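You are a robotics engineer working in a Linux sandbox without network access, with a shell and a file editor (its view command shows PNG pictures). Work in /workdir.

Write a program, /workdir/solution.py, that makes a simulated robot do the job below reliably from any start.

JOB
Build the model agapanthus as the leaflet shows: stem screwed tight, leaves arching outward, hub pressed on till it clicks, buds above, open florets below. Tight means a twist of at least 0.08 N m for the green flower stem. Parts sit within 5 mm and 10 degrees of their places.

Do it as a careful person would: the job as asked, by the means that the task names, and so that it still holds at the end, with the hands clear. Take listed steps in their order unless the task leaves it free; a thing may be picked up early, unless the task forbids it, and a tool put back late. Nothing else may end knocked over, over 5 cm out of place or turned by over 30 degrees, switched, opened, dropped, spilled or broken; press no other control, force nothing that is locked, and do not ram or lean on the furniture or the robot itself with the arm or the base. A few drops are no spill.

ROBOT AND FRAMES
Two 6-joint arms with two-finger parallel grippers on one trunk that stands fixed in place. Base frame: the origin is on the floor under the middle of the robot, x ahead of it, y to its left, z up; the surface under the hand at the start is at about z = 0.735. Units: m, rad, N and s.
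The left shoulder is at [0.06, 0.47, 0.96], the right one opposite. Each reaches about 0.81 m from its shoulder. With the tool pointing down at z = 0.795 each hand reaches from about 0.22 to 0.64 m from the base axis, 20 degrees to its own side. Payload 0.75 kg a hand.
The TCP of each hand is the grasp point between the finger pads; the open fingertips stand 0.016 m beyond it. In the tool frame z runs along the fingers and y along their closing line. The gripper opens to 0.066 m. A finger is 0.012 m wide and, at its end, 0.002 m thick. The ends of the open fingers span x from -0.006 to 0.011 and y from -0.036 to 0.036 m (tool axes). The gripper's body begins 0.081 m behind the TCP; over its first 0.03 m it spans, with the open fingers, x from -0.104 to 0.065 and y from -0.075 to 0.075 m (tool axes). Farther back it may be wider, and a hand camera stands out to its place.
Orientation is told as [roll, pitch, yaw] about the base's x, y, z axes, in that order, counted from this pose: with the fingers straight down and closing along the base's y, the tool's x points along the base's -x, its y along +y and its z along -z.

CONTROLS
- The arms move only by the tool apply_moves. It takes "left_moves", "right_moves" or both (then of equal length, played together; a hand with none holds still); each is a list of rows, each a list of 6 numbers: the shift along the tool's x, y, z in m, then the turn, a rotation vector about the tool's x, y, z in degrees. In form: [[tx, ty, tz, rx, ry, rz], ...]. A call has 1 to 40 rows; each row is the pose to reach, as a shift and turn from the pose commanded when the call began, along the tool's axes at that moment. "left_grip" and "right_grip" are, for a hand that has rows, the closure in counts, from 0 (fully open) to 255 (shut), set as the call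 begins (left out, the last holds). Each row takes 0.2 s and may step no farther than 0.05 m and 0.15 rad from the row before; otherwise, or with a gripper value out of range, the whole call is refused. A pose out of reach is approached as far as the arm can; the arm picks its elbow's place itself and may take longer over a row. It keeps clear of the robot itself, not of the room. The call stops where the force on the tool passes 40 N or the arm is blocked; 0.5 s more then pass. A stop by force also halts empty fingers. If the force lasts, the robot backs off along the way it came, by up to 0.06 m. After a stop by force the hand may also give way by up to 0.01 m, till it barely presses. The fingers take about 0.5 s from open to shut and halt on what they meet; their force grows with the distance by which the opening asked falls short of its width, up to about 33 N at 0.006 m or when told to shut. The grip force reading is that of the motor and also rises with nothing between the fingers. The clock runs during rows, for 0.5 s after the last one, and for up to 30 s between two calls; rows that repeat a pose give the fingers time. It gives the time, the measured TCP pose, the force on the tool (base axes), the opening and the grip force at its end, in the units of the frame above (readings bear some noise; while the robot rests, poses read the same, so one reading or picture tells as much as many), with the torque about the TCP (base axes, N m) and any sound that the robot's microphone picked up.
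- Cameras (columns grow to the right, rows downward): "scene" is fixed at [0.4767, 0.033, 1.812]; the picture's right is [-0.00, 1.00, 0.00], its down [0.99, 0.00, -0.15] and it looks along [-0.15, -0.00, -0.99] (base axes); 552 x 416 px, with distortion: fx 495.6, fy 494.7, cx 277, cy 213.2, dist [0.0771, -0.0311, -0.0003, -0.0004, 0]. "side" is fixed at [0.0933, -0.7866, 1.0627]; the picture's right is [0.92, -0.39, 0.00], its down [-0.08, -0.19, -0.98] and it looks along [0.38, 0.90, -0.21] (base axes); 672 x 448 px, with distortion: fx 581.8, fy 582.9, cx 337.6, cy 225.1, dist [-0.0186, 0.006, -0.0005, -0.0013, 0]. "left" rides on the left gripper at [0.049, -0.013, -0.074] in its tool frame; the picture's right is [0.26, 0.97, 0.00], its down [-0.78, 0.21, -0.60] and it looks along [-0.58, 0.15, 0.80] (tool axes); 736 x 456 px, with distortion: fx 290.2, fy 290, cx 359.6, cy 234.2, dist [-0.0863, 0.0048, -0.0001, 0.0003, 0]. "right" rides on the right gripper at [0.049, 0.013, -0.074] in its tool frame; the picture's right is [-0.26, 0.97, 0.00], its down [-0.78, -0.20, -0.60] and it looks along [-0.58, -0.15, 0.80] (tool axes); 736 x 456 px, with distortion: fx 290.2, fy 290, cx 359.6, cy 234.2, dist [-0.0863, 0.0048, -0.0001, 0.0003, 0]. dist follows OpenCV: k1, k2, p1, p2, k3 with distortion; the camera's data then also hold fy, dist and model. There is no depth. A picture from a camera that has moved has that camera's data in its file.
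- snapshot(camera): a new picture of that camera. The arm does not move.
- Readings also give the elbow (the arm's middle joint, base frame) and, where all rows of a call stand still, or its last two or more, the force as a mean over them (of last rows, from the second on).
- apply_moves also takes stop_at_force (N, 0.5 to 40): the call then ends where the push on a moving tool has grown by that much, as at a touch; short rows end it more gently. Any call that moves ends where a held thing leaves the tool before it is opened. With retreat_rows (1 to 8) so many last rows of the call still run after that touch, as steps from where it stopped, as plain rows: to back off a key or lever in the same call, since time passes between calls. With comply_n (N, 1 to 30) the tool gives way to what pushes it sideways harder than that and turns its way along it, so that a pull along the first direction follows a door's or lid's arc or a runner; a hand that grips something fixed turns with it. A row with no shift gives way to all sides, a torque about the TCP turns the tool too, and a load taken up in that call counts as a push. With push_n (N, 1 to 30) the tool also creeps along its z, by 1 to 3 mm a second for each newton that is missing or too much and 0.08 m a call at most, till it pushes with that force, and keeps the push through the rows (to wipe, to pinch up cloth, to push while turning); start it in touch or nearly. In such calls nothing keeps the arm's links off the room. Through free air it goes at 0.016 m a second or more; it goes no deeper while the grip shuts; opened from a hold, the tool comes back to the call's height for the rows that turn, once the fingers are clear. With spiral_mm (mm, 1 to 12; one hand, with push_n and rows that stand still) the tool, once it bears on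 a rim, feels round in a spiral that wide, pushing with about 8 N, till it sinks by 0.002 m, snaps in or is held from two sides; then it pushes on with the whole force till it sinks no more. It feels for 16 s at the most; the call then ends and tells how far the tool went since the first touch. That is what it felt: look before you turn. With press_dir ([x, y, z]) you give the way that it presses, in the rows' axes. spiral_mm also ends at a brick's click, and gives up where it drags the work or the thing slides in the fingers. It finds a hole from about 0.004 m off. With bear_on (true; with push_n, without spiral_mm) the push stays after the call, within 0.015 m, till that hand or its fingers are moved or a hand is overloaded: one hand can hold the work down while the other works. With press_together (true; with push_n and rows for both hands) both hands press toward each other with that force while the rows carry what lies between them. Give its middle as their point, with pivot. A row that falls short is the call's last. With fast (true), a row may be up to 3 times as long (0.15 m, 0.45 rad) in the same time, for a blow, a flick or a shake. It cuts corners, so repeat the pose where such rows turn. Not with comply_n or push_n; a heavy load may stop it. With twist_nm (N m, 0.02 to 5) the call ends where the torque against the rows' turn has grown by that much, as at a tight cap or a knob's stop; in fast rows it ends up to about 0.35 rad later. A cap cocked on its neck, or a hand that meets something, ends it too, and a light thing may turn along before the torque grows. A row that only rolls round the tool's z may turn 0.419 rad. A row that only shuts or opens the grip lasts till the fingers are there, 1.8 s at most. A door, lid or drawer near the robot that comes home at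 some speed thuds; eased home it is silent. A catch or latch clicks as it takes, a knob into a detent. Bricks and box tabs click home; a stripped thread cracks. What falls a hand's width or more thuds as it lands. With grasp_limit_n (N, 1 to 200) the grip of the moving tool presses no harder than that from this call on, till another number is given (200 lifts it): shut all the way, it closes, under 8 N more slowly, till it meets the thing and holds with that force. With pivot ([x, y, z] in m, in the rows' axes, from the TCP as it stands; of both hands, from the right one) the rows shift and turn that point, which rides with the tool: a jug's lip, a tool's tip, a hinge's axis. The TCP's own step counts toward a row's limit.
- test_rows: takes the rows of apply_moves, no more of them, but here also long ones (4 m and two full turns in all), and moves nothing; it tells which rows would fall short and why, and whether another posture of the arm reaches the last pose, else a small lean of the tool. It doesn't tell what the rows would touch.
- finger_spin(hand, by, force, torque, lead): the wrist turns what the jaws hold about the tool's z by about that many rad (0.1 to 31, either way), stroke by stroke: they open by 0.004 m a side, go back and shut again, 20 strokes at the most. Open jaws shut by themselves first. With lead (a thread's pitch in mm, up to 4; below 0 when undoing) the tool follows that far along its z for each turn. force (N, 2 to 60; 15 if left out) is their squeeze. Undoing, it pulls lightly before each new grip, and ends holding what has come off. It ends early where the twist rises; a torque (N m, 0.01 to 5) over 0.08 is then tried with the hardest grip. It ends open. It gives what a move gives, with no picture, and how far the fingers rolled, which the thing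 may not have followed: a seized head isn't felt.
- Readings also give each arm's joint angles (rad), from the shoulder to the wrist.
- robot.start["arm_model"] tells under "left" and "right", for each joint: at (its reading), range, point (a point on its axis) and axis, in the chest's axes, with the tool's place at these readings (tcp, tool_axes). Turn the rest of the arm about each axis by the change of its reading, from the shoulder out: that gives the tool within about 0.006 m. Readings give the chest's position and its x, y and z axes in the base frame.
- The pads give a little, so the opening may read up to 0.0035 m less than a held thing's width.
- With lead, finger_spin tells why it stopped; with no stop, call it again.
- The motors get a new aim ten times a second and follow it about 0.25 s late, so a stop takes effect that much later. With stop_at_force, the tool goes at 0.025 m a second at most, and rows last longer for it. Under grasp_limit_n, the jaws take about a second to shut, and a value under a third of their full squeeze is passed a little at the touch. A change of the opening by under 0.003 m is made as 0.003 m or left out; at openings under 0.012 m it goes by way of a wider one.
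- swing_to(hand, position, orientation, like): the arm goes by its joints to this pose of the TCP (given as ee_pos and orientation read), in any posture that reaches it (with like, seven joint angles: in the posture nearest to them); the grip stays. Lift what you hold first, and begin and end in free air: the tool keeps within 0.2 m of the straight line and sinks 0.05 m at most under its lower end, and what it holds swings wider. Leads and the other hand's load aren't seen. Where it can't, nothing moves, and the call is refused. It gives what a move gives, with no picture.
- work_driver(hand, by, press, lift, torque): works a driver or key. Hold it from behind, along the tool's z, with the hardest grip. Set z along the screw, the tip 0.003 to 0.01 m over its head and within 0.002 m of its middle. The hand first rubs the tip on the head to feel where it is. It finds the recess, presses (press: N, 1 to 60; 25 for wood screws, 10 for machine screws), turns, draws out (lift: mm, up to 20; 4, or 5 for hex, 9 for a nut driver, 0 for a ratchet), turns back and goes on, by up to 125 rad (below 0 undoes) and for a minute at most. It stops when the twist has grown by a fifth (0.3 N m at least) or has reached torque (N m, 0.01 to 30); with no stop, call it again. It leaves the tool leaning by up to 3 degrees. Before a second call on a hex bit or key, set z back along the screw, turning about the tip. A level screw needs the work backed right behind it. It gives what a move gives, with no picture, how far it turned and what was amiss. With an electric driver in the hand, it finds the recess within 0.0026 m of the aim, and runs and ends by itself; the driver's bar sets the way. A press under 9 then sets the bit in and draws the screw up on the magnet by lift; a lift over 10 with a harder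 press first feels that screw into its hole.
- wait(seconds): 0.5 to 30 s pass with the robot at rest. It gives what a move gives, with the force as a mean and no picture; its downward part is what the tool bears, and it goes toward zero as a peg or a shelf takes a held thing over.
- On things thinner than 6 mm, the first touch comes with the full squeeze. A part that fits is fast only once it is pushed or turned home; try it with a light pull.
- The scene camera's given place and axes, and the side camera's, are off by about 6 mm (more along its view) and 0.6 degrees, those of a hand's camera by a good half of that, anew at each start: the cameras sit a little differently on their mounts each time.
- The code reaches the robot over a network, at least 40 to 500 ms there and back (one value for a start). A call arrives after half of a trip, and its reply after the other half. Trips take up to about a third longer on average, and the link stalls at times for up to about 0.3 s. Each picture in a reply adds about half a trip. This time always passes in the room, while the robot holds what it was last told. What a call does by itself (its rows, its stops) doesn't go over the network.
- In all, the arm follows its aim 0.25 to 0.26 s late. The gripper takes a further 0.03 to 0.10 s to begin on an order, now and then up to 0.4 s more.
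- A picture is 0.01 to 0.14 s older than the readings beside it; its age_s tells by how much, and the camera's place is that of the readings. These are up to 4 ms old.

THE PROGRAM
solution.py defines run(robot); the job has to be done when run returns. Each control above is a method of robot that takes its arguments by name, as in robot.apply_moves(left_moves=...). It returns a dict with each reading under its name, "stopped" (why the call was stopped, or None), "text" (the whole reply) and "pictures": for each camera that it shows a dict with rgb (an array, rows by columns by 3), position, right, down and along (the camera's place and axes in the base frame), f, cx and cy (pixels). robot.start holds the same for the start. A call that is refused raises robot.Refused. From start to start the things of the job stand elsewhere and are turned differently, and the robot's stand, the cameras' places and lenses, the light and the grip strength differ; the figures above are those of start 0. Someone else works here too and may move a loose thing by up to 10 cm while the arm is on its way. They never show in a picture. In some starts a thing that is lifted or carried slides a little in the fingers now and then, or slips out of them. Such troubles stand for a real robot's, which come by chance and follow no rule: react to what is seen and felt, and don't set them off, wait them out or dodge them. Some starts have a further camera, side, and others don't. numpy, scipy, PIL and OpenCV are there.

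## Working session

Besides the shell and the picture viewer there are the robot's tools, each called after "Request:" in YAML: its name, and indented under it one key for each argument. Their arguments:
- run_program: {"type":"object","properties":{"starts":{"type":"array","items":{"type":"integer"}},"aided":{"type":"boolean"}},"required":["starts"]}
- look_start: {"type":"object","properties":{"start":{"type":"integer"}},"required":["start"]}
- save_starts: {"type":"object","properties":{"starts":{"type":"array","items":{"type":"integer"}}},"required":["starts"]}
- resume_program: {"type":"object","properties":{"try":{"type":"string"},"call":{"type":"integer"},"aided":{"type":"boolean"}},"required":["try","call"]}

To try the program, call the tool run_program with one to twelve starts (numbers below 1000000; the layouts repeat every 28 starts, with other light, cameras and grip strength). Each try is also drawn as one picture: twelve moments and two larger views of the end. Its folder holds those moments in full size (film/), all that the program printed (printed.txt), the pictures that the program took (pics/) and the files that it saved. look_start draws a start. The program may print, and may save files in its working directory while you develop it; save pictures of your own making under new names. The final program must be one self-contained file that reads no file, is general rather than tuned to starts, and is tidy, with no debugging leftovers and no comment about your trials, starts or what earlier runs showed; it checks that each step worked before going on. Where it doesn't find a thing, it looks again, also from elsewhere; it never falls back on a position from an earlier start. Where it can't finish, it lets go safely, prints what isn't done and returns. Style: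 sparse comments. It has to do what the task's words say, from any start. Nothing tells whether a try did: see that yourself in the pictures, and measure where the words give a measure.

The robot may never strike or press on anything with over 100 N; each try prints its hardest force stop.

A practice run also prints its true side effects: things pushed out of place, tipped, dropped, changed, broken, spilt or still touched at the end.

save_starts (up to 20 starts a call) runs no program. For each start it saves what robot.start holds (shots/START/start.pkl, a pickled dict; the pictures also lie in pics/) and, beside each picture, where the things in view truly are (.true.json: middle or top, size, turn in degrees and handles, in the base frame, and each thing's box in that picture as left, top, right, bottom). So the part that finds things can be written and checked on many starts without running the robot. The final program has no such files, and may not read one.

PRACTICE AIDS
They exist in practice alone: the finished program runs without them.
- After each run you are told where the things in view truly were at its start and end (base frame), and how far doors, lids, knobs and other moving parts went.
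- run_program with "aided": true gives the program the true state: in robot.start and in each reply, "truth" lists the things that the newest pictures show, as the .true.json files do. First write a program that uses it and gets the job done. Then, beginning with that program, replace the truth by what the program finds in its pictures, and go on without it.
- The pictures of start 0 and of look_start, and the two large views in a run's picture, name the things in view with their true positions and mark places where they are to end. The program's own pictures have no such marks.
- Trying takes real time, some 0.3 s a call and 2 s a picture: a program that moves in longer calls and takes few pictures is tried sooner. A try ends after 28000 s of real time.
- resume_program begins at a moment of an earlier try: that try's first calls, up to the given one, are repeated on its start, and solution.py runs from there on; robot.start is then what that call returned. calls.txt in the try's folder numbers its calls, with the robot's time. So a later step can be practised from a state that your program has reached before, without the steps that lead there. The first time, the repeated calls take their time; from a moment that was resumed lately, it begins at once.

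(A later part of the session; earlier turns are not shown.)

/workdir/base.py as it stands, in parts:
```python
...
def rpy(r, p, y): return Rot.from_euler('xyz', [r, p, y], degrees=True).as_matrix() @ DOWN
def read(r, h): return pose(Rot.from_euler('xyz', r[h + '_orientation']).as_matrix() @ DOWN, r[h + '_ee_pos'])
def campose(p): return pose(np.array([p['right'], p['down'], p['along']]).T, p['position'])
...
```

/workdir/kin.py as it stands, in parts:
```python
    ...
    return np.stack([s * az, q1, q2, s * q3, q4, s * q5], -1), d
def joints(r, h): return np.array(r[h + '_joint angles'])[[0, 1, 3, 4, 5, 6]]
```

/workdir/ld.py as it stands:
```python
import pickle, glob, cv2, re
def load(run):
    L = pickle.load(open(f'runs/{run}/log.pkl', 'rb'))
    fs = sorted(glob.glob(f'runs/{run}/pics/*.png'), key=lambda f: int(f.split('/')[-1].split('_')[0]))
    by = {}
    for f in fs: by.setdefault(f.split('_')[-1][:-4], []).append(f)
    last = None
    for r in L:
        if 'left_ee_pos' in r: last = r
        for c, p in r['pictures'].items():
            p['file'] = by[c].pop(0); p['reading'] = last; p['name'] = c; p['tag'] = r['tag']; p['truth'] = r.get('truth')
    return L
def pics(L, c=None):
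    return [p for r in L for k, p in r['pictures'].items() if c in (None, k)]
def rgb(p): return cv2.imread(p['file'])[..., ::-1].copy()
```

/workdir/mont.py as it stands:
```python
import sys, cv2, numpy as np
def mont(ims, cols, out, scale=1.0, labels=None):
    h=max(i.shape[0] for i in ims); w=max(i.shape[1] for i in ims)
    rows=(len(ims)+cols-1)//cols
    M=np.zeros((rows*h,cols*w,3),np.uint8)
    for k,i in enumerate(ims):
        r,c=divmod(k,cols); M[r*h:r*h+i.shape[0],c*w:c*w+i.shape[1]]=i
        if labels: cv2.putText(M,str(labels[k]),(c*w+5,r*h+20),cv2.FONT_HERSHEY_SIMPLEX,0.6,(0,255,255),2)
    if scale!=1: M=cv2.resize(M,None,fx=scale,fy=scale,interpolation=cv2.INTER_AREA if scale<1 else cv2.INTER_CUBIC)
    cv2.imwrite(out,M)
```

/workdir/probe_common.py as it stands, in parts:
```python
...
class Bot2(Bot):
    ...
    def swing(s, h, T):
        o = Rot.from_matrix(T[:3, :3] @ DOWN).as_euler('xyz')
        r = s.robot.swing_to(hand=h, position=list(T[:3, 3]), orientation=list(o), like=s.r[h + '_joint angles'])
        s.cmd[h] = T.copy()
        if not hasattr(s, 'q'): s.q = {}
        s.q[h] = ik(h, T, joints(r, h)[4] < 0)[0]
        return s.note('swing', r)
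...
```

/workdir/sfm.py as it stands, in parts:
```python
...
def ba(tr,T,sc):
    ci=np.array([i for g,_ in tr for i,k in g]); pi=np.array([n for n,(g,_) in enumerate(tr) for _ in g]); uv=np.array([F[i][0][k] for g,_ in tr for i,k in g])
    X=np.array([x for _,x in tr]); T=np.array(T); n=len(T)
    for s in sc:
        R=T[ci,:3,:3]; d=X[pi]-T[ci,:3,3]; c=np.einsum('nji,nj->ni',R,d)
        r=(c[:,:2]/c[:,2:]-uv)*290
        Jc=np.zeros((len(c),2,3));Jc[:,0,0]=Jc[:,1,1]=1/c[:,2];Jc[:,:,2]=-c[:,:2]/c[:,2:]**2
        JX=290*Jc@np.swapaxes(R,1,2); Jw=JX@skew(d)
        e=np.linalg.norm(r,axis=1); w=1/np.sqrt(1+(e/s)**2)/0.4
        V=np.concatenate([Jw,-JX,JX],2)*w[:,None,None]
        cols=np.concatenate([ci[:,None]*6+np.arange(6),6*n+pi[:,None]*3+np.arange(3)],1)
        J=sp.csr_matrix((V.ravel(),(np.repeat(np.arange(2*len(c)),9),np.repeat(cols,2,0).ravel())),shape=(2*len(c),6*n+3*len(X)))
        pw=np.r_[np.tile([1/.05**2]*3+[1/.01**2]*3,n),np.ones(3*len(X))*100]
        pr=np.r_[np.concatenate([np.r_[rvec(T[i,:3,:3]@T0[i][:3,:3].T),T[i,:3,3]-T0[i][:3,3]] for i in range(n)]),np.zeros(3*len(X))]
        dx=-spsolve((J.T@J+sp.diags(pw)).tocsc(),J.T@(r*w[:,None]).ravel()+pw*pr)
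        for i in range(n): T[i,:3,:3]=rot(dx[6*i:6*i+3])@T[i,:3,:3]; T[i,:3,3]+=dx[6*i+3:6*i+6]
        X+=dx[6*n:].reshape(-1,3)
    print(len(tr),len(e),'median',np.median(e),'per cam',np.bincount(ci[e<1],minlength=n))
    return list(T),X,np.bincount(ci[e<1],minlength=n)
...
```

```bash
cd /workdir; mkdir -p src
cat > src/10_geom.py <<'E'
"""Builds the model agapanthus: stem, leaves, hub, buds and florets, in the leaflet's order."""
import itertools

import cv2
import numpy as np
from scipy import ndimage, sparse
from scipy.sparse.csgraph import connected_components
from scipy.spatial import ConvexHull, cKDTree
from scipy.spatial.transform import Rotation

norm = np.linalg.norm
EX, EY, EZ = np.eye(3)
TABLE = 0.735


# ---------------------------------------------------------------- geometry

def unit(v):
    v = np.asarray(v, float)
    return v / (norm(v, axis=-1, keepdims=True) + 1e-12)


def rot(v):
    return Rotation.from_rotvec(v).as_matrix()


def rotvec(R):
    return Rotation.from_matrix(R).as_rotvec()


def axis_rot(k, a):
    a = np.asarray(a, float)
    i, j = (k + 1) % 3, (k + 2) % 3
    R = np.zeros(a.shape + (3, 3))
    R[..., k, k] = 1
    R[..., i, i] = R[..., j, j] = np.cos(a)
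    R[..., j, i] = np.sin(a)
    R[..., i, j] = -R[..., j, i]
    return R


def pose(R=np.eye(3), p=(0, 0, 0)):
    R, p = np.asarray(R, float), np.asarray(p, float)
    T = np.zeros(np.broadcast_shapes(R.shape[:-2], p.shape[:-1]) + (4, 4))
    T[..., :3, :3], T[..., :3, 3], T[..., 3, 3] = R, p, 1
    return T


def shift(p):
    return pose(p=p)


def spin(a, k=2):
    return pose(axis_rot(k, a))


def flipped(M):
    return np.swapaxes(M, -1, -2)


def inv(T):
    R = flipped(T[..., :3, :3])
    return pose(R, -(R @ T[..., :3, 3:])[..., 0])


def carry(T, X):
    """Points X, given in the frame or frames T, in the frame that T is given in."""
    X = np.asarray(X, float)
    if X.ndim == 1:
        return T[..., :3, :3] @ X + T[..., :3, 3]
    return X @ flipped(T[..., :3, :3]) + T[..., None, :3, 3]


def nudged(T, twist):
    """T turned about its own origin and shifted, both along the outer axes."""
    return pose(rot(twist[..., :3]) @ T[:3, :3], T[:3, 3] + twist[..., 3:])


def twist_to(A, B):
    return np.concatenate([rotvec(B[..., :3, :3] @ flipped(A[..., :3, :3])), B[..., :3, 3] - A[..., :3, 3]], -1)


def skew(v):
    S = np.zeros(v.shape[:-1] + (3, 3))
    S[..., 0, 1], S[..., 0, 2], S[..., 1, 2] = -v[..., 2], v[..., 1], -v[..., 0]
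    return S - flipped(S)


def angle(a, b):
    return np.arccos(np.clip(np.sum(unit(a) * unit(b), -1), -1, 1))


def wrap(a, period=2 * np.pi):
    return (a + period / 2) % period - period / 2


def frame(z, x):
    z = unit(z)
    y = unit(np.cross(z, x))
    return np.stack([np.cross(y, z), y, np.broadcast_to(z, y.shape)], -1)


def heading(T):
    return np.arctan2(T[1, 0], T[0, 0])


def grid(*axes):
    return np.stack(np.meshgrid(*axes, indexing='ij'), -1).reshape(-1, len(axes))


# -------------------------------------------------------------- kinematics

HANDS = ('left', 'right')
SIDE = {'left': -1.0, 'right': 1.0}
OTHER = {'left': 'right', 'right': 'left'}
UPPER_ARM, CRANK, FOREARM, HAND = 0.30585, 0.19596, 0.3, 0.1998
Q_LOW = np.array([-3.054, -1.815, 0.035, -3.054, -1.832, -3.054])
Q_HIGH = np.array([3.054, 1.221, 3.106, 3.054, 2.199, 3.054])
DOWN = np.diag([-1.0, 1.0, -1.0])
FLANGE = np.array([[0, 0, 1.0], [0, 1, 0], [-1, 0, 0]])


def shoulder(hand):
    return np.array([0.06, -0.47 * SIDE[hand], 0.96])


def chain(hand, q):
    """Tool pose, elbow and wrist at the joint angles q."""
    s = SIDE[hand]
    waist = axis_rot(2, s * q[..., 0])
    elbow = shoulder(hand) + UPPER_ARM * (waist @ axis_rot(1, q[..., 1] + CRANK))[..., 2]
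    fore = waist @ axis_rot(1, q[..., 1] + q[..., 2] - np.pi / 2)
    wrist = elbow + FOREARM * fore[..., 0]
    R = fore @ axis_rot(0, s * q[..., 3]) @ axis_rot(1, q[..., 4]) @ axis_rot(0, s * q[..., 5]) @ FLANGE
    return pose(R, wrist + HAND * R[..., 2]), elbow, wrist


def fk(hand, q):
    return chain(hand, q)[0]


def ik(hand, T, bend=1.0):
    """Joint angles for the tool poses T with the wrist bent to the side `bend`, and the arm's stretch."""
    s = SIDE[hand]
    w = T[..., :3, 3] - HAND * T[..., :3, 2] - shoulder(hand)
    level, stretch = np.hypot(w[..., 0], w[..., 1]), norm(w, axis=-1)
    waist = np.arctan2(w[..., 1], w[..., 0])
    lift = np.arccos(np.clip((UPPER_ARM ** 2 + stretch ** 2 - FOREARM ** 2) / (2 * UPPER_ARM * stretch), -1, 1))
    fold = np.arccos(np.clip((stretch ** 2 - UPPER_ARM ** 2 - FOREARM ** 2) / (2 * UPPER_ARM * FOREARM), -1, 1))
    q1, q2 = np.arctan2(level, w[..., 2]) - lift - CRANK, fold + CRANK
    M = flipped(axis_rot(2, waist) @ axis_rot(1, q1 + q2 - np.pi / 2)) @ T[..., :3, :3] @ FLANGE.T
    q3 = np.arctan2(bend * M[..., 1, 0], -bend * M[..., 2, 0])
    q4 = bend * np.arccos(np.clip(M[..., 0, 0], -1, 1))
    q5 = np.arctan2(bend * M[..., 0, 1], bend * M[..., 0, 2])
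    return np.stack([s * waist, q1, q2, s * q3, q4, s * q5], -1), stretch


def jacobian(hand, q):
    return twist_to(fk(hand, q), fk(hand, q + 1e-5 * np.eye(6))).T / 1e-5


def read_joints(reply, hand):
    """The coarse joint readings, sharpened by the finer reading of the tool's pose."""
    q = np.array(reply[hand + '_joint angles'])[[0, 1, 3, 4, 5, 6]]
    T = pose(Rotation.from_euler('xyz', reply[hand + '_orientation']).as_matrix() @ DOWN, reply[hand + '_ee_pos'])
    w = np.repeat([0.7, 5.0], 3)
    J = jacobian(hand, q) * w[:, None]
    return q + np.linalg.solve(J.T @ J + np.eye(6), J.T @ (w * twist_to(fk(hand, q), T)))


def given_pose(picture):
    axes = np.array([picture['right'], picture['down'], picture['along']], float).T
    return pose(Rotation.from_matrix(axes).as_matrix(), picture['position'])


class Calibration:
    """How an arm differs from its readings: joint zeros, the seat of its base and that of its camera."""
    SPREAD = np.r_[0.015, 0.01, 0.01, 0.06, 0.03, 0.08, [0.002] * 3, [0.004] * 3, [0.008] * 3, [0.004] * 3]

    def __init__(self, hand, mount):
        self.hand, self.given_mount = hand, mount
        self.set(np.zeros(18))

    def set(self, errors):
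        self.errors = errors
        self.zeros = errors[:6]
        seat = shift(shoulder(self.hand))
        self.base = nudged(seat, errors[6:12]) @ inv(seat)
        self.mount = nudged(self.given_mount, errors[12:])

    def tool(self, q):
        return self.base @ fk(self.hand, q + self.zeros)

    def camera(self, q):
        return self.tool(q) @ self.mount

    def joints(self, T, bend=1.0):
        q, stretch = ik(self.hand, inv(self.base) @ T, bend)
        return wrap(q - self.zeros), stretch

    def camera_slopes(self, qs):
        errors, T = self.errors, self.camera(qs)
        slopes = []
        for step in 1e-5 * np.eye(18):
            self.set(errors + step)
            slopes.append(twist_to(T, self.camera(qs)) / 1e-5)
        self.set(errors)
        return np.stack(slopes, -1)
E
python3 -c "
exec(open('src/10_geom.py').read())
from ld import *
np.set_printoptions(precision=4,suppress=True,linewidth=200)
for run in ('004_start6','004_start0'):
  L=load(run)
  for h in HANDS:
    P=pics(L,h)
    M=np.array([inv(fk(h,read_joints(p['reading'],h)))@given_pose(p) for p in P])
    def rd(r): return pose(Rotation.from_euler('xyz', r[h + '_orientation']).as_matrix() @ DOWN, r[h + '_ee_pos'])
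    M2=np.array([inv(rd(p['reading']))@given_pose(p) for p in P])
    M3=np.array([inv(fk(h,np.array(p['reading'][h+'_joint angles'])[[0,1,3,4,5,6]]))@given_pose(p) for p in P])
    for m in (M,M2,M3): t=twist_to(M[0],m)*1e3; print(h,t.mean(0).round(2),t.std(0).round(2))
    print(M.mean(0)[:3])
import json
for s in range(0,28,3):
    j=json.load(open(f'shots/{s}/pics/000_left.json'));k=json.load(open(f'shots/{s}/pics/000_scene.json')); print(j['f'],j['cx'],j['cy'],j['dist'],k['position'],k['f'])
im=[rgb(p)[...,::-1] for p in pics(load('004_start6'),'right')]
from mont import *
mont([cv2.imread('runs/003_start0/pics/028_right.png')[170:300,310:450],cv2.imread('runs/003_start0/pics/031_right.png')[135:265,300:440],cv2.imread('runs/003_start0/pics/028_right.png')[326:456,20:160]],3,'v/a.png',4)
"
```

```text
left [-1.22  0.59 -0.47 -0.58  1.67  0.17] [1.11 1.17 0.88 0.65 1.1  0.45]
left [-1.31  0.98 -0.12 -0.6   1.69  0.16] [1.45 1.36 0.85 0.65 1.08 0.46]
left [-1.19  0.31 -0.87 -0.61  1.71  0.16] [1.11 1.27 1.14 0.65 1.07 0.51]
[[ 0.2577 -0.7749 -0.5771  0.048 ]
 [ 0.9662  0.2067  0.1539 -0.0126]
 [ 0.     -0.5973  0.802  -0.0745]]
right [-0.92  1.3  -0.14  0.3   0.57 -0.03] [1.16 1.01 0.84 0.3  0.4  0.24]
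right [-0.98  1.87 -0.39  0.24  0.53 -0.05] [1.44 1.02 0.93 0.33 0.4  0.26]
right [-0.98  1.05  0.1   0.31  0.6  -0.08] [1.17 1.33 1.28 0.37 0.46 0.4 ]
[[-0.2554 -0.7759 -0.5769  0.0489]
 [ 0.9668 -0.2045 -0.153   0.0129]
 [ 0.0007 -0.5968  0.8024 -0.074 ]]
left [-1.31 -2.1  -0.11  0.53  1.33  0.65] [1.18 1.47 0.67 0.78 1.07 0.39]
left [-1.32 -1.45  0.45  0.48  1.36  0.61] [1.35 1.66 0.79 0.79 1.09 0.41]
left [-1.38 -2.6  -0.75  0.47  1.31  0.57] [1.63 1.56 1.01 0.81 1.12 0.45]
[[ 0.2564 -0.775  -0.5776  0.0482]
 [ 0.9666  0.2061  0.1525 -0.0126]
 [ 0.0009 -0.5974  0.8019 -0.0741]]
right [-2.47 -0.51 -0.89  0.41  0.28  0.18] [1.53 1.51 1.24 0.31 0.3  0.22]
right [-2.31 -0.13 -1.44  0.39  0.29  0.16] [1.59 1.64 1.43 0.35 0.32 0.23]
right [-2.51 -0.68 -0.41  0.4   0.22  0.16] [1.68 1.56 1.14 0.39 0.36 0.37]
[[-0.2564 -0.7757 -0.5766  0.0487]
 [ 0.9666 -0.2061 -0.1525  0.0128]
 [-0.0006 -0.5964  0.8027 -0.0738]]
290.2 359.6 234.2 [-0.0863, 0.0048, -0.0001, 0.0003, 0] [0.4767, 0.033, 1.812] 495.6
290.2 359.6 234.2 [-0.0863, 0.0048, -0.0001, 0.0003, 0] [0.5137, -0.094, 1.7911] 407.5
290.2 359.6 234.2 [-0.0863, 0.0048, -0.0001, 0.0003, 0] [0.6146, 0.2841, 1.7759] 391.9
290.2 359.6 234.2 [-0.0863, 0.0048, -0.0001, 0.0003, 0] [0.553, 0.1561, 1.8181] 430.1
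290.2 359.6 234.2 [-0.0863, 0.0048, -0.0001, 0.0003, 0] [0.5037, 0.3109, 1.8338] 425.3
290.2 359.6 234.2 [-0.0863, 0.0048, -0.0001, 0.0003, 0] [0.0882, 0.3644, 1.7585] 439.6
290.2 359.6 234.2 [-0.0863, 0.0048, -0.0001, 0.0003, 0] [0.0048, 0.3003, 2.085] 557.5
290.2 359.6 234.2 [-0.0863, 0.0048, -0.0001, 0.0003, 0] [0.5092, 0.3998, 2.1053] 524.9
290.2 359.6 234.2 [-0.0863, 0.0048, -0.0001, 0.0003, 0] [0.4847, -0.0204, 1.8084] 500.3
290.2 359.6 234.2 [-0.0863, 0.0048, -0.0001, 0.0003, 0] [0.535, 0.3346, 2.1703] 535.6
```

View /workdir/v/a.png

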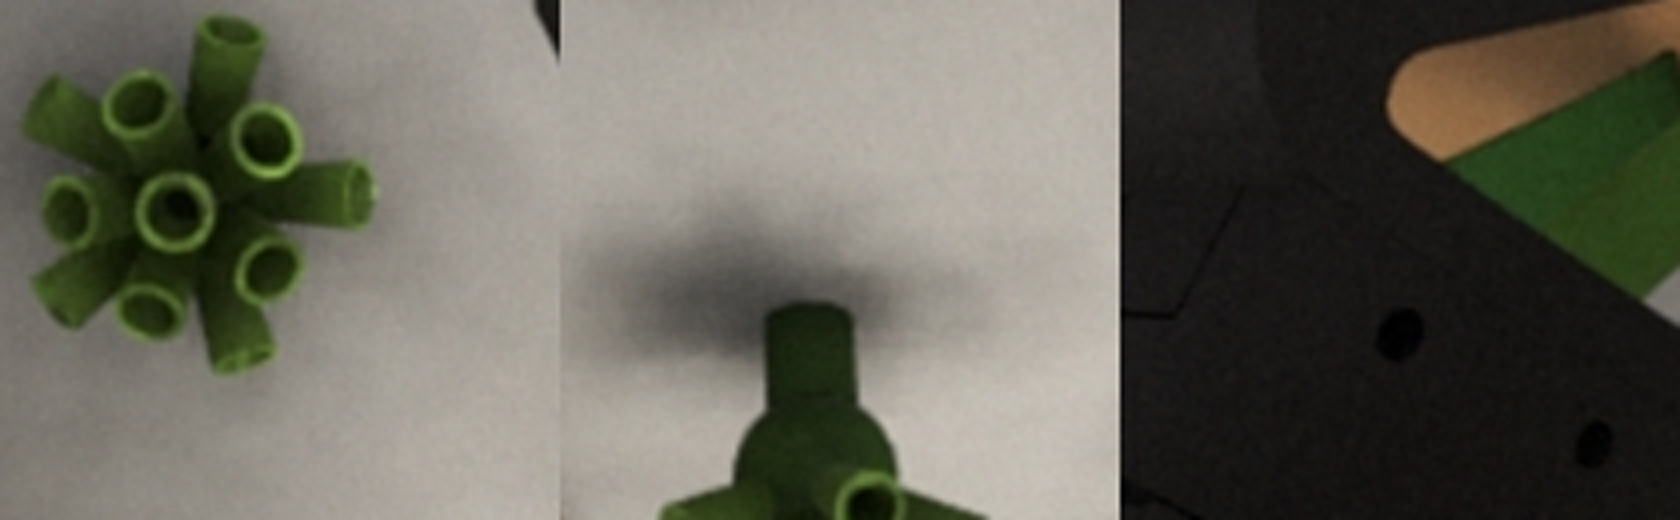

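```bash
cd /workdir; python3 -c "
exec(open('src/10_geom.py').read())
from ld import *
np.set_printoptions(precision=1,suppress=True,linewidth=200)
L=load('004_start6')
for h in HANDS:
    P=pics(L,h)
    M=inv(fk(h,read_joints(P[0]['reading'],h)))@given_pose(P[0])
    pq=None
    for p in P[:9]:
        q=read_joints(p['reading'],h)
        q2=ik(h,given_pose(p)@inv(M))[0]
        print(h,(q2-q)*1e3,'last move',None if pq is None else (q-pq), p['age_s']); pq=q
import pickle
np.set_printoptions(precision=5,suppress=True,linewidth=200)
for h in HANDS:
    Ms=[]
    for s in range(28):
        d=pickle.load(open(f'shots/{s}/start.pkl','rb'))
        Ms.append(inv(fk(h,read_joints(d,h)))@given_pose(d['pictures'][h]))
    Ms=np.array(Ms); print(twist_to(Ms[0],Ms).std(0)*1e3); print(Ms.mean(0)); print(rotvec(Ms.mean(0)[:3,:3]))
"
```

```text
left [ 0.  0. -0.  0.  0.  0.] last move None 0.036
left [ 1.3  5.3 -3.4  3.1 -2.1 -2.3] last move [-0.4 -0.1  0.8  0.9 -1.1 -1.3] 0.041
left [  2.4   6.6 -11.9  -1.6   2.8   1.6] last move [ 0.2  0.3 -0.7 -1.1  0.5 -1.3] 0.038
left [ 4.5  6.1 -9.4  1.1  3.1 -0.5] last move [ 0.2 -0.3  0.7 -0.9 -0.6  0.3] 0.031
left [ -1.4   5.4 -10.6   0.5   3.9  -2.5] last move [ 0.   0.2 -0.5  0.7  0.6  1. ] 0.043
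left [  1.3   6.  -10.2  -0.1   2.7   1. ] last move [-0.2 -0.2  0.3  0.1 -0.4 -0.8] 0.043
left [-2.7  2.5 -5.8  0.4  2.7 -1.9] last move [-0.  -0.   0.2 -0.2  0.2  1.2] 0.026
left [ 0.9  4.1 -8.   1.3  1.6  0.6] last move [-0.2  0.2 -0.2  0.2 -0.1 -1. ] 0.03
left [ -1.5   5.  -12.6  -2.4   4.2  -4.9] last move [ 0.8  0.3 -0.3 -0.6  0.7  0.4] 0.049
right [ 0. -0.  0.  0. -0.  0.] last move None 0.054
right [-0.1 -3.4  7.3 -1.6  0.6  2.8] last move [ 0.5  0.6 -0.5 -1.   0.2 -1.7] 0.04
right [-0.5 -3.   6.7 -1.6 -1.1  2.7] last move [-0.3 -0.2  0.3  0.3 -0.5  0.2] 0.051
right [-0.4 -2.1  5.2 -1.2 -0.4  1. ] last move [-0.   0.1 -0.3  0.2  0.1 -0.2] 0.035
right [ 0.2 -2.6  5.4 -0.8  0.2  1.5] last move [ 0.  -0.1  0.1  0.   0.2  0.4] 0.039
right [-0.  -2.4  5.4 -2.1  0.9  2.1] last move [ 0.1  0.1 -0.1 -0.4  0.2 -0.9] 0.025
right [-2.8 -0.9  2.6 -1.4 -2.4 -1.1] last move [-0.9 -0.8  1.   1.1 -1.  -1.5] 0.027
right [-0.3 -2.   3.7 -4.2  0.2  2.1] last move [ 1.   0.7 -0.8 -1.1  0.6  0.4] 0.043
right [-0.5 -2.8  5.7 -3.1  1.4  3.6] last move [-0.  -0.2  0.5 -0.2  0.1  0.9] 0.033
[0.84571 0.92686 0.93808 1.06887 1.15399 0.42907]
[[ 0.2567  -0.77526 -0.57712  0.04919]
 [ 0.96649  0.20624  0.15284 -0.01281]
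 [ 0.00053 -0.59702  0.80223 -0.07463]
 [ 0.       0.       0.       1.     ]]
[-0.54388 -0.41898  1.26332]
[1.07078 0.96225 1.08671 0.30985 0.41901 0.1611 ]
[[-0.25645 -0.77538 -0.57707  0.04869]
 [ 0.96656 -0.20541 -0.15353  0.01296]
 [ 0.00051 -0.59715  0.80213 -0.0739 ]
 [ 0.       0.       0.       1.     ]]
[-0.44805 -0.58337  1.75938]
```

```bash
cd /workdir; cat > src/30_views.py <<'E'


# ------------------------------------------------- pictures and calibration

class Station:
    """Where a camera stood: its expected pose and the small deviation that pictures have shown."""

    def __init__(self, spread, expected=None, calibration=None, q=None):
        self.spread = np.repeat(spread, 3)
        self.expected, self.calibration, self.q = expected, calibration, q
        self.deviation = np.zeros(6)
        self.refresh()

    def refresh(self):
        if self.calibration is not None:
            self.expected = self.calibration.camera(self.q)
        self.T = nudged(self.expected, self.deviation)

    @property
    def tool(self):
        return self.T @ inv(self.calibration.mount)


def ramp(x, low, high):
    return np.clip((x - low) / (high - low), 0, 1)


def tint(rgb, name):
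    """How well colours fit a kind of material, from 0 to 1."""
    r, g, b = (rgb[..., k].astype(np.float32) for k in range(3))
    if name == 'green':
        return ramp((g - r) / (g + 12), 0.03, 0.16) * ramp((g - b) / (g + 12), 0.1, 0.3)
    if name == 'blue':
        return ramp((b - g) / (b + 12), 0.1, 0.24) * ramp((b - r) / (b + 12), 0.06, 0.2)
    if name == 'wood':
        return ramp((r - b) / (r + 12), 0.22, 0.36) * ramp((r - g) / (r + 12), 0.0, 0.08)
    high, low = np.maximum(np.maximum(r, g), b), np.minimum(np.minimum(r, g), b)
    grey = ramp((high - low) / (high + 25), 0.36, 0.24)
    return grey * ramp(high, 110, 60) if name == 'black' else grey


class View:
    def __init__(self, picture, name, stations, openings):
        self.name, self.stations, self.openings = name, stations, openings
        self.station = stations[name]
        self.rgb = np.ascontiguousarray(picture['rgb'], np.uint8)
        self.focal = np.array([picture['f'], picture.get('fy', picture['f'])], float)
        self.centre = np.array([picture['cx'], picture['cy']], float)
        self.dist = np.array(picture.get('dist', np.zeros(5)), float)
        self.size = np.array(self.rgb.shape[1::-1])
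        self.limit = 1.03 * norm(self.normalised(grid((0, 1), (0, 1)) * self.size), axis=1).max()
        self.free = np.ones(self.rgb.shape[:2], np.uint8)
        self.maps = {}

    @property
    def T(self):
        return self.station.T

    def normalised(self, uv):
        K = np.array([[self.focal[0], 0, self.centre[0]], [0, self.focal[1], self.centre[1]], [0, 0, 1]])
        uv = np.asarray(uv, float).reshape(-1, 1, 2)
        return cv2.undistortPointsIter(uv, K, self.dist, None, None, (3, 30, 1e-6))[:, 0]

    def rays(self, uv):
        xy = self.normalised(uv)
        return unit(np.c_[xy, np.ones(len(xy))]) @ self.T[:3, :3].T

    def pixels(self, local):
        xy = local[..., :2] / np.maximum(local[..., 2:], 1e-3)
        r2 = np.minimum((xy * xy).sum(-1, keepdims=True), self.limit ** 2)
        k1, k2, p1, p2, k3 = self.dist
        slant = np.array([p2, p1])
        gain = 1 + r2 * (k1 + r2 * (k2 + r2 * k3)) + 2 * np.clip(xy, -2, 2) @ slant[:, None]
        return (xy * gain + r2 * slant) * self.focal + self.centre

    def project(self, X):
        return self.pixels((X - self.T[:3, 3]) @ self.T[:3, :3])

    def map(self, name):
        if name not in self.maps:
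            self.maps[name] = (255 * tint(cv2.GaussianBlur(self.rgb, (3, 3), 0.6), name)).astype(np.uint8)
        return self.maps[name]

    def at(self, image, uv):
        """Values of an image at the pixels uv; 0 outside."""
        ij = np.rint(np.clip(uv, -1, self.size)).astype(int)
        inside = ((ij >= 0) & (ij < self.size)).all(-1)
        ij *= inside[..., None]
        return image[ij[..., 1], ij[..., 0]] * inside


class Rig:
    """The calibrations of both arms, and how well they are known."""

    def __init__(self, mounts):
        self.arms = {hand: Calibration(hand, mounts[hand]) for hand in HANDS}
        self.mean = np.zeros(36)
        self.certainty = np.diag(np.tile(Calibration.SPREAD, 2) ** -2.0)

    def step(self, stations, H, g, learn):
        """One Gauss-Newton step for normal equations over the stations' twists and further unknowns."""
        n = 6 * len(stations)
        G = np.c_[np.zeros((len(g), 36 * learn)), np.eye(len(g))]
        for k, hand in enumerate(HANDS if learn else ()):
            own = [i for i, s in enumerate(stations) if s.calibration is self.arms[hand]]
            if own:
                for i, slopes in zip(own, self.arms[hand].camera_slopes(np.array([stations[i].q for i in own]))):
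                    G[6 * i:6 * i + 6, 18 * k:18 * k + 18] = slopes
        H, g = G.T @ H @ G, G.T @ g
        at = 36 * learn + np.arange(n)
        weights = np.concatenate([s.spread for s in stations]) ** -2.0
        H[at, at] += weights
        g[at] += weights * np.concatenate([s.deviation for s in stations])
        errors = np.concatenate([self.arms[hand].errors for hand in HANDS])
        if learn:
            H[:36, :36] += self.certainty
            g[:36] += self.certainty @ (errors - self.mean)
        self.covariance = np.linalg.inv(H)
        change = -self.covariance @ g
        if learn:
            for hand, new in zip(HANDS, (errors + change[:36]).reshape(2, 18)):
                self.arms[hand].set(new)
        for station, more in zip(stations, change[at].reshape(-1, 6)):
            station.deviation = station.deviation + more
            station.refresh()
        return G @ change

    def keep(self):
        self.mean = np.concatenate([self.arms[hand].errors for hand in HANDS])
        self.certainty = np.linalg.inv(self.covariance[:36, :36])


class Landmarks:
    """Features matched between pictures of the room; adjusting to them calibrates the arms."""

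    def __init__(self, views):
        self.views = views
        sift = cv2.SIFT_create(nfeatures=1500, contrastThreshold=0.015, enable_precise_upscale=True)
        spots, marks = [], []
        for view in views:
            grey = cv2.cvtColor(view.rgb, cv2.COLOR_RGB2GRAY)
            keys, mark = sift.detectAndCompute(grey, cv2.erode(view.free, np.ones((11, 11))))
            small = [i for i, key in enumerate(keys) if key.size < 12]
            spots.append(view.normalised([keys[i].pt for i in small]) if small else np.zeros((0, 2)))
            marks.append(np.sqrt(mark[small] / mark[small].sum(1, keepdims=True)) if small else np.zeros((0, 128)))
        first = np.cumsum([0] + [len(s) for s in spots])
        self.xy = np.concatenate(spots)
        self.view = np.repeat(np.arange(len(views)), np.diff(first))
        pairs, planar = [np.zeros((0, 2), int)], [np.zeros(0, bool)]
        for i, j in itertools.combinations(range(len(views)), 2):
            if min(len(marks[i]), len(marks[j])) < 10:
                continue
            like = marks[i] @ marks[j].T
            best, top = like.argmax(1), np.partition(like, -2, axis=1)[:, -2:]
            a = np.nonzero((like.argmax(0)[best] == np.arange(len(best))) & (1 - top[:, 1] < 0.7 * (1 - top[:, 0])))[0]
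            flat = np.zeros(len(a), bool)
            if len(a) >= 12:
                inliers = cv2.findHomography(spots[i][a], spots[j][best[a]], cv2.RANSAC, 0.004)[1]
                if inliers is not None and inliers.sum() >= 11:
                    flat = inliers[:, 0] > 0
            pairs.append(np.c_[first[i] + a, first[j] + best[a]])
            planar.append(flat)
        self.pairs, self.planar = np.concatenate(pairs), np.concatenate(planar)

    def tracks(self, pairs, tolerance):
        """Chains matches that fit the present poses; returns their features, point numbers and points."""
        T = np.array([view.T for view in self.views])[self.view]
        eye, ray = T[:, :3, 3], unit(np.einsum('nij,nj->ni', T[:, :3, :3], np.c_[self.xy, np.ones(len(T))]))
        a, b = pairs.T
        a, b = pairs[np.abs(np.sum(np.cross(ray[a], ray[b]) * unit(eye[a] - eye[b]), 1)) < tolerance].T
        label = connected_components(sparse.coo_matrix((np.ones(len(a)), (a, b)), (len(T), len(T))), False)[1]
        seen = np.unique(np.r_[a, b])
        for slack in (8, 3, 1.5, 1.5):
            point = np.unique(label[seen], return_inverse=True)[1]
            across = np.eye(3) - ray[seen, :, None] * ray[seen, None, :]
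            A, c = np.zeros((len(seen), 3, 3)) + 1e-9 * np.eye(3), np.zeros((len(seen), 3, 1))
            np.add.at(A, point, across)
            np.add.at(c, point, across @ eye[seen, :, None])
            X = np.linalg.solve(A, c)[..., 0]
            good = (np.linalg.eigvalsh(A)[point, 0] > 0.02) & (np.bincount(point)[point] >= 3)
            good &= angle(X[point] - eye[seen], ray[seen]) < slack * tolerance
            seen, point = seen[good], point[good]
        kept, point = np.unique(point, return_inverse=True)
        return seen, point, X[kept]

    def adjust(self, rig):
        """Bundle adjustment; returns how many features fit in each view."""
        n, fitting = len(self.views), np.zeros(len(self.views), int)
        stations = [view.station for view in self.views]
        for pairs, tolerance, scales in ((self.pairs[self.planar], 0.3, (40, 20, 10, 5, 3, 2, 1, 1)),
                                         (self.pairs, 0.02, (3, 2, 1, 0.7)), (self.pairs, 0.006, (1, 0.6, 0.5, 0.5))):
            seen, point, X = self.tracks(pairs, tolerance)
            if len(X) < 20:
                break
            view = self.view[seen]
            focal = np.array([v.focal[0] for v in self.views])[view, None]
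            for scale in scales:
                T = np.array([s.T for s in stations])[view]
                arm = X[point] - T[:, :3, 3]
                local = np.einsum('nji,nj->ni', T[:, :3, :3], arm)
                depth = np.maximum(local[:, 2:], 0.03)
                miss = (local[:, :2] / depth - self.xy[seen]) * focal
                B = np.concatenate([np.broadcast_to(np.eye(2), (len(T), 2, 2)), -(local[:, :2] / depth)[..., None]], 2)
                weight = 2.5 / np.hypot(1, norm(miss, axis=1) / scale)[:, None, None]
                B = (focal / depth)[..., None] * B @ flipped(T[:, :3, :3]) * weight
                A, r = np.concatenate([B @ skew(arm), -B], 2), miss[..., None] * weight
                U, V = np.zeros((n, n, 6, 6)), np.zeros((len(X), 3, 3)) + 100 * np.eye(3)
                W, ga, gb = np.zeros((len(X), n, 6, 3)), np.zeros((n, 6, 1)), np.zeros((len(X), 3, 1))
                for total, where, part in ((U, (view, view), flipped(A) @ A), (V, point, flipped(B) @ B),
                                           (W, (point, view), flipped(A) @ B), (ga, view, flipped(A) @ r),
                                           (gb, point, flipped(B) @ r)):
                    np.add.at(total, where, part)
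                W, V = W.reshape(len(X), 6 * n, 3), np.linalg.inv(V)
                H = U.transpose(0, 2, 1, 3).reshape(6 * n, 6 * n) - np.tensordot(W @ V, W, ((0, 2), (0, 2)))
                change = rig.step(stations, H, ga.ravel() - (W @ V @ gb).sum(0)[:, 0], True)
                X = X - (V @ (gb + flipped(W) @ change[:, None]))[..., 0]
            fitting = np.bincount(view[norm(miss, axis=1) < 1], minlength=n)
            self.points = X
        return fitting
E
cat > off.py <<'E'
import glob, pickle, os, time
for f in sorted(glob.glob('src/*.py')): exec(compile(open(f).read(), f, 'exec'))
from ld import load, pics, rgb as _rgb
from mont import mont
np.set_printoptions(precision=4, suppress=True, linewidth=200)
NOM = {'left': pose(rot([-0.54388, -0.41898, 1.26332]), [0.049, -0.013, -0.074]), 'right': pose(rot([-0.44805, -0.58337, 1.75938]), [0.049, 0.013, -0.074])}
def mkviews(run):
    L = load(run); rig = Rig(NOM); V = []; fixed = {}; cache = {}
    for p in pics(L):
        r = p['reading']; st = {}
        for h in HANDS:
            if (id(r), h) not in cache: cache[id(r), h] = Station((0.001, 0.0003), calibration=rig.arms[h], q=read_joints(r, h))
            st[h] = cache[id(r), h]
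        if p['name'] not in HANDS: st[p['name']] = fixed.setdefault(p['name'], Station((0.012, 0.008), given_pose(p)))
        v = View(dict(p, rgb=_rgb(p)), p['name'], st, {h: r[h + '_opening'] for h in HANDS}); v.tag = p['tag']; v.file = p['file']; v.truth = p['truth']
        V.append(v)
    return L, rig, V
def ortho(v, T, xr, yr, res=0.0005):
    g = grid(np.arange(*yr, res), np.arange(*xr, res)); X = carry(T, np.c_[g[:, 1], g[:, 0], 0 * g[:, 0]])
    uv = v.project(X).reshape(len(np.arange(*yr, res)), -1, 2).astype(np.float32)
    return cv2.remap(v.rgb, uv, None, cv2.INTER_CUBIC)[..., ::-1], cv2.remap(v.free, uv, None, cv2.INTER_NEAREST)
E
cat > t1.py <<'E'
from off import *
for run in ('004_start6','004_start0','004_start13'):
  for sub in (slice(None),slice(0,None,3),slice(1,None,3)):
    L,rig,V=mkviews(run)
    HV=[v for v in V if v.name in HANDS]
    for h in HANDS:
        m=np.percentile([cv2.cvtColor(v.rgb,cv2.COLOR_RGB2GRAY) for v in HV if v.name==h],75,axis=0)
        for v in HV:
            if v.name==h: v.free=(m>75).astype(np.uint8)
    t=time.time(); lm=Landmarks(HV[sub]); t1=time.time(); n=lm.adjust(rig); rig.keep()
    print(run,round(t1-t,1),round(time.time()-t1,1),np.median(n))
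    for h in HANDS: print('  ',(rig.arms[h].errors*1e3).round(1))
    if sub.step is None: pickle.dump((rig.mean,rig.certainty,[v.station.deviation for v in HV],lm.points),open(f'runs/{run}/cal.pkl','wb'))
print((np.sqrt(np.diag(rig.covariance)[:18])*1e3).round(1))
E
python3 t1.py
```

```text
004_start6 23.4 1.0 211.5
   [  25.5   -1.1    3.1 -122.5    0.1  -26.3    2.1    2.6   -0.5   -1.4   -3.    -1.1   -1.6   -1.     0.6   -2.1   -1.2    0.8]
   [  8.6   4.6  -2.3   5.6 -32.5  56.1  -1.8  -2.6   0.2   1.3   3.1   1.1   0.8  -4.6   0.   -4.7   1.5   1. ]
004_start6 3.1 0.3 215.0
   [  26.     3.9   -0.3 -122.3    1.8  -27.3    0.3    1.3   -0.5   -1.4   -2.8   -1.    -2.    -0.2    0.6   -2.1   -1.1    0.2]
   [  7.8   5.   -3.2   6.1 -31.2  55.3  -0.1  -1.3   0.1   1.4   2.8   1.    1.2  -4.4  -0.   -4.8   1.6   0.4]
004_start6 3.6 0.3 217.0
   [  26.3   -0.3    3.9 -123.1   -0.6  -24.9    1.8    1.2   -0.5   -1.4   -2.6   -1.8   -1.6   -1.2    0.6   -2.1   -1.1    1. ]
   [  8.8   6.1  -2.3   5.1 -34.6  55.2  -1.4  -1.2   0.2   1.4   2.7   1.8   1.2  -4.4   0.   -4.6   1.5   0.9]
004_start0 26.9 0.9 156.0
   [ -0.1   2.    1.1   0.3 -11.9 -29.   -0.6  -1.    0.    0.3  -0.4   0.3   0.4   3.6   0.3  -6.7   1.9   6.7]
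   [   4.1    6.5  -11.2  -14.7    0.  -117.     0.5    1.     0.1   -0.4    0.4   -0.3    4.1   -1.2   -1.8   -1.2    3.1   -4.9]
004_start0 4.3 0.2 150.0
   [ -1.3   1.1   1.3   0.4 -12.1 -28.9  -0.1  -0.6   0.    0.3  -1.4  -0.1   1.1   3.2   0.2  -6.7   2.2   7.1]
   [   2.5    7.    -9.9  -15.5   -0.7 -117.8    0.1    0.6    0.    -0.3    1.4    0.1    3.9   -0.4   -1.9   -1.6    3.1   -5. ]
004_start0 4.2 0.2 127.0
   [ -1.3   2.4   0.1  -0.1 -11.8 -29.5   0.2  -2.    0.    0.3  -0.9  -0.3  -0.2   3.3   0.3  -6.5   1.7   6.6]
   [   2.6    3.9   -9.2  -14.5   -0.6 -117.8   -0.2    2.     0.    -0.3    1.     0.3    4.3   -1.8   -1.8   -1.     3.    -4.4]
004_start13 29.7 1.0 164.0
   [ 11.3   2.2  -4.5 -19.8 -16.2  48.1  -2.1  -1.5  -0.2  -2.1   1.   -1.1  -6.6   0.8  -0.5  -4.3   1.2  -1. ]
   [-15.4  -5.3   3.4  41.2  12.2 -48.8   2.3   1.5  -0.3   2.   -1.    1.1  -0.1  -5.1  -0.5  -3.2  -0.7   0.7]
004_start13 4.0 0.3 96.0
   [ 11.4   4.7  -6.1 -19.9 -17.3  47.9  -1.9  -1.5  -0.2  -2.1   1.5  -0.1  -7.7   1.2  -0.4  -4.3   0.9  -0.6]
   [-15.6  -5.5   1.7  41.2  12.9 -47.9   1.9   1.5  -0.3   2.   -1.5   0.2  -0.1  -4.4  -0.5  -3.2  -0.6   0.7]
004_start13 3.9 0.2 167.0
   [ 11.2  -0.7  -4.  -20.  -15.6  48.8  -1.3  -1.5  -0.2  -2.1   0.6  -1.4  -6.5   1.2  -0.5  -4.6   1.3  -0.5]
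   [-16.1  -6.7   4.3  41.1  12.1 -48.6   1.6   1.5  -0.3   2.1  -0.6   1.4  -0.7  -4.5  -0.5  -3.6  -0.9   0.9]
[4.9 2.1 1.7 0.8 1.1 8.  1.6 1.6 2.  3.1 2.5 2.5 0.6 0.6 7.9 0.2 0.4 0.6]
```

```bash
cd /workdir; cat >> off.py <<'E'
def calviews(run):
    L,rig,V=mkviews(run)
    HV=[v for v in V if v.name in HANDS]
    rig.mean,rig.certainty,dev,pts=pickle.load(open(f'runs/{run}/cal.pkl','rb'))
    for h,e in zip(HANDS,rig.mean.reshape(2,18)):
        rig.arms[h].set(e.copy())
        m=np.percentile([cv2.cvtColor(v.rgb,cv2.COLOR_RGB2GRAY) for v in HV if v.name==h],75,axis=0)
        for v in HV:
            if v.name==h: v.free=cv2.erode((m>75).astype(np.uint8),np.ones((5,5)))
    for v,d in zip(HV,dev): v.station.deviation=d
    for v in V:
        for s in v.stations.values(): s.refresh()
    return L,rig,V,pts
def mosaic(V,T,xr,yr,res,near=8,gridstep=0.01):
    c=carry(T,[np.mean(xr),np.mean(yr),0])
    O=[(norm(v.T[:3,3]-c)/max(0.05,abs(unit(v.T[:3,3]-c)@T[:3,2])),ortho(v,T,xr,yr,res)) for v in V]
    O=sorted([o for o in O if o[1][1].mean()>0.6],key=lambda o:o[0])[:near]
    A=np.array([np.where(m[...,None]>0,i,np.nan) for _,(i,m) in O])
    im=np.nan_to_num(np.nanmedian(A,0)).astype(np.uint8).copy()
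    ticks(im,xr,yr,res,gridstep)
    return im
def ticks(im,xr,yr,res,gs):
    for x in np.arange(np.ceil(xr[0]/gs),xr[1]/gs):
        for y in np.arange(np.ceil(yr[0]/gs),yr[1]/gs):
            cv2.circle(im,(int(round((x*gs-xr[0])/res)),int(round((y*gs-yr[0])/res))),3 if x==0 and y==0 else 2 if x%5==0 and y%5==0 else 1,(0,0,255),-1)
E
cat > t2.py <<'E'
from off import *
L,rig,V,pts=calviews('004_start13')
HV=[v for v in V if v.name in HANDS]
a=mosaic(HV,pose(axis_rot(2,np.radians(-104)),[0.496,0.076,0.773]),(-.08,.08),(-.08,.08),0.00025)
b=mosaic(HV,shift([0.45,0.35,0.76]),(-.16,.16),(-.16,.16),0.0005)
c=mosaic(HV,shift([0.45,-0.22,0.76]),(-.16,.16),(-.16,.16),0.0005)
P=pts[(pts[:,0]>0.58)&(pts[:,2]>0.75)&(pts[:,0]<0.8)]
for i in range(5):
    m=P.mean(0);n=np.linalg.svd(P-m)[2][2];d=(P-m)@n;P=P[np.abs(d)<2*d.std()]
n*=-np.sign(n[0]);print(m,n,'foot x',m[0]+(m[2]-.735)*n[2]/n[0])
T=pose(frame(-n,-EY),[m[0]+(m[2]-.735)*n[2]/n[0],0.05,0.735])
d=mosaic(HV,T,(-.32,.32),(-.5,.14),0.001,12,0.02)
e=mosaic(HV,shift([0.5,0.5,0.735]),(-.32,.32),(-.32,.32),0.001,12,0.02)
f=ortho([v for v in V if v.name=='scene'][-1],shift([0.5,0,0.735]),(-.64,.64),(-.64,.64),0.002)[0].copy(); ticks(f,(-.64,.64),(-.64,.64),0.002,0.05)
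mont([a,b,c,d,e,f],3,'v/a.png')
E
python3 t2.py 2>&1 | grep -v Warn
```

```text
  im=np.nan_to_num(np.nanmedian(A,0)).astype(np.uint8).copy()
[0.6542 0.0736 0.8986] [-0.9663  0.0023  0.2573] foot x 0.6105957294177616
```

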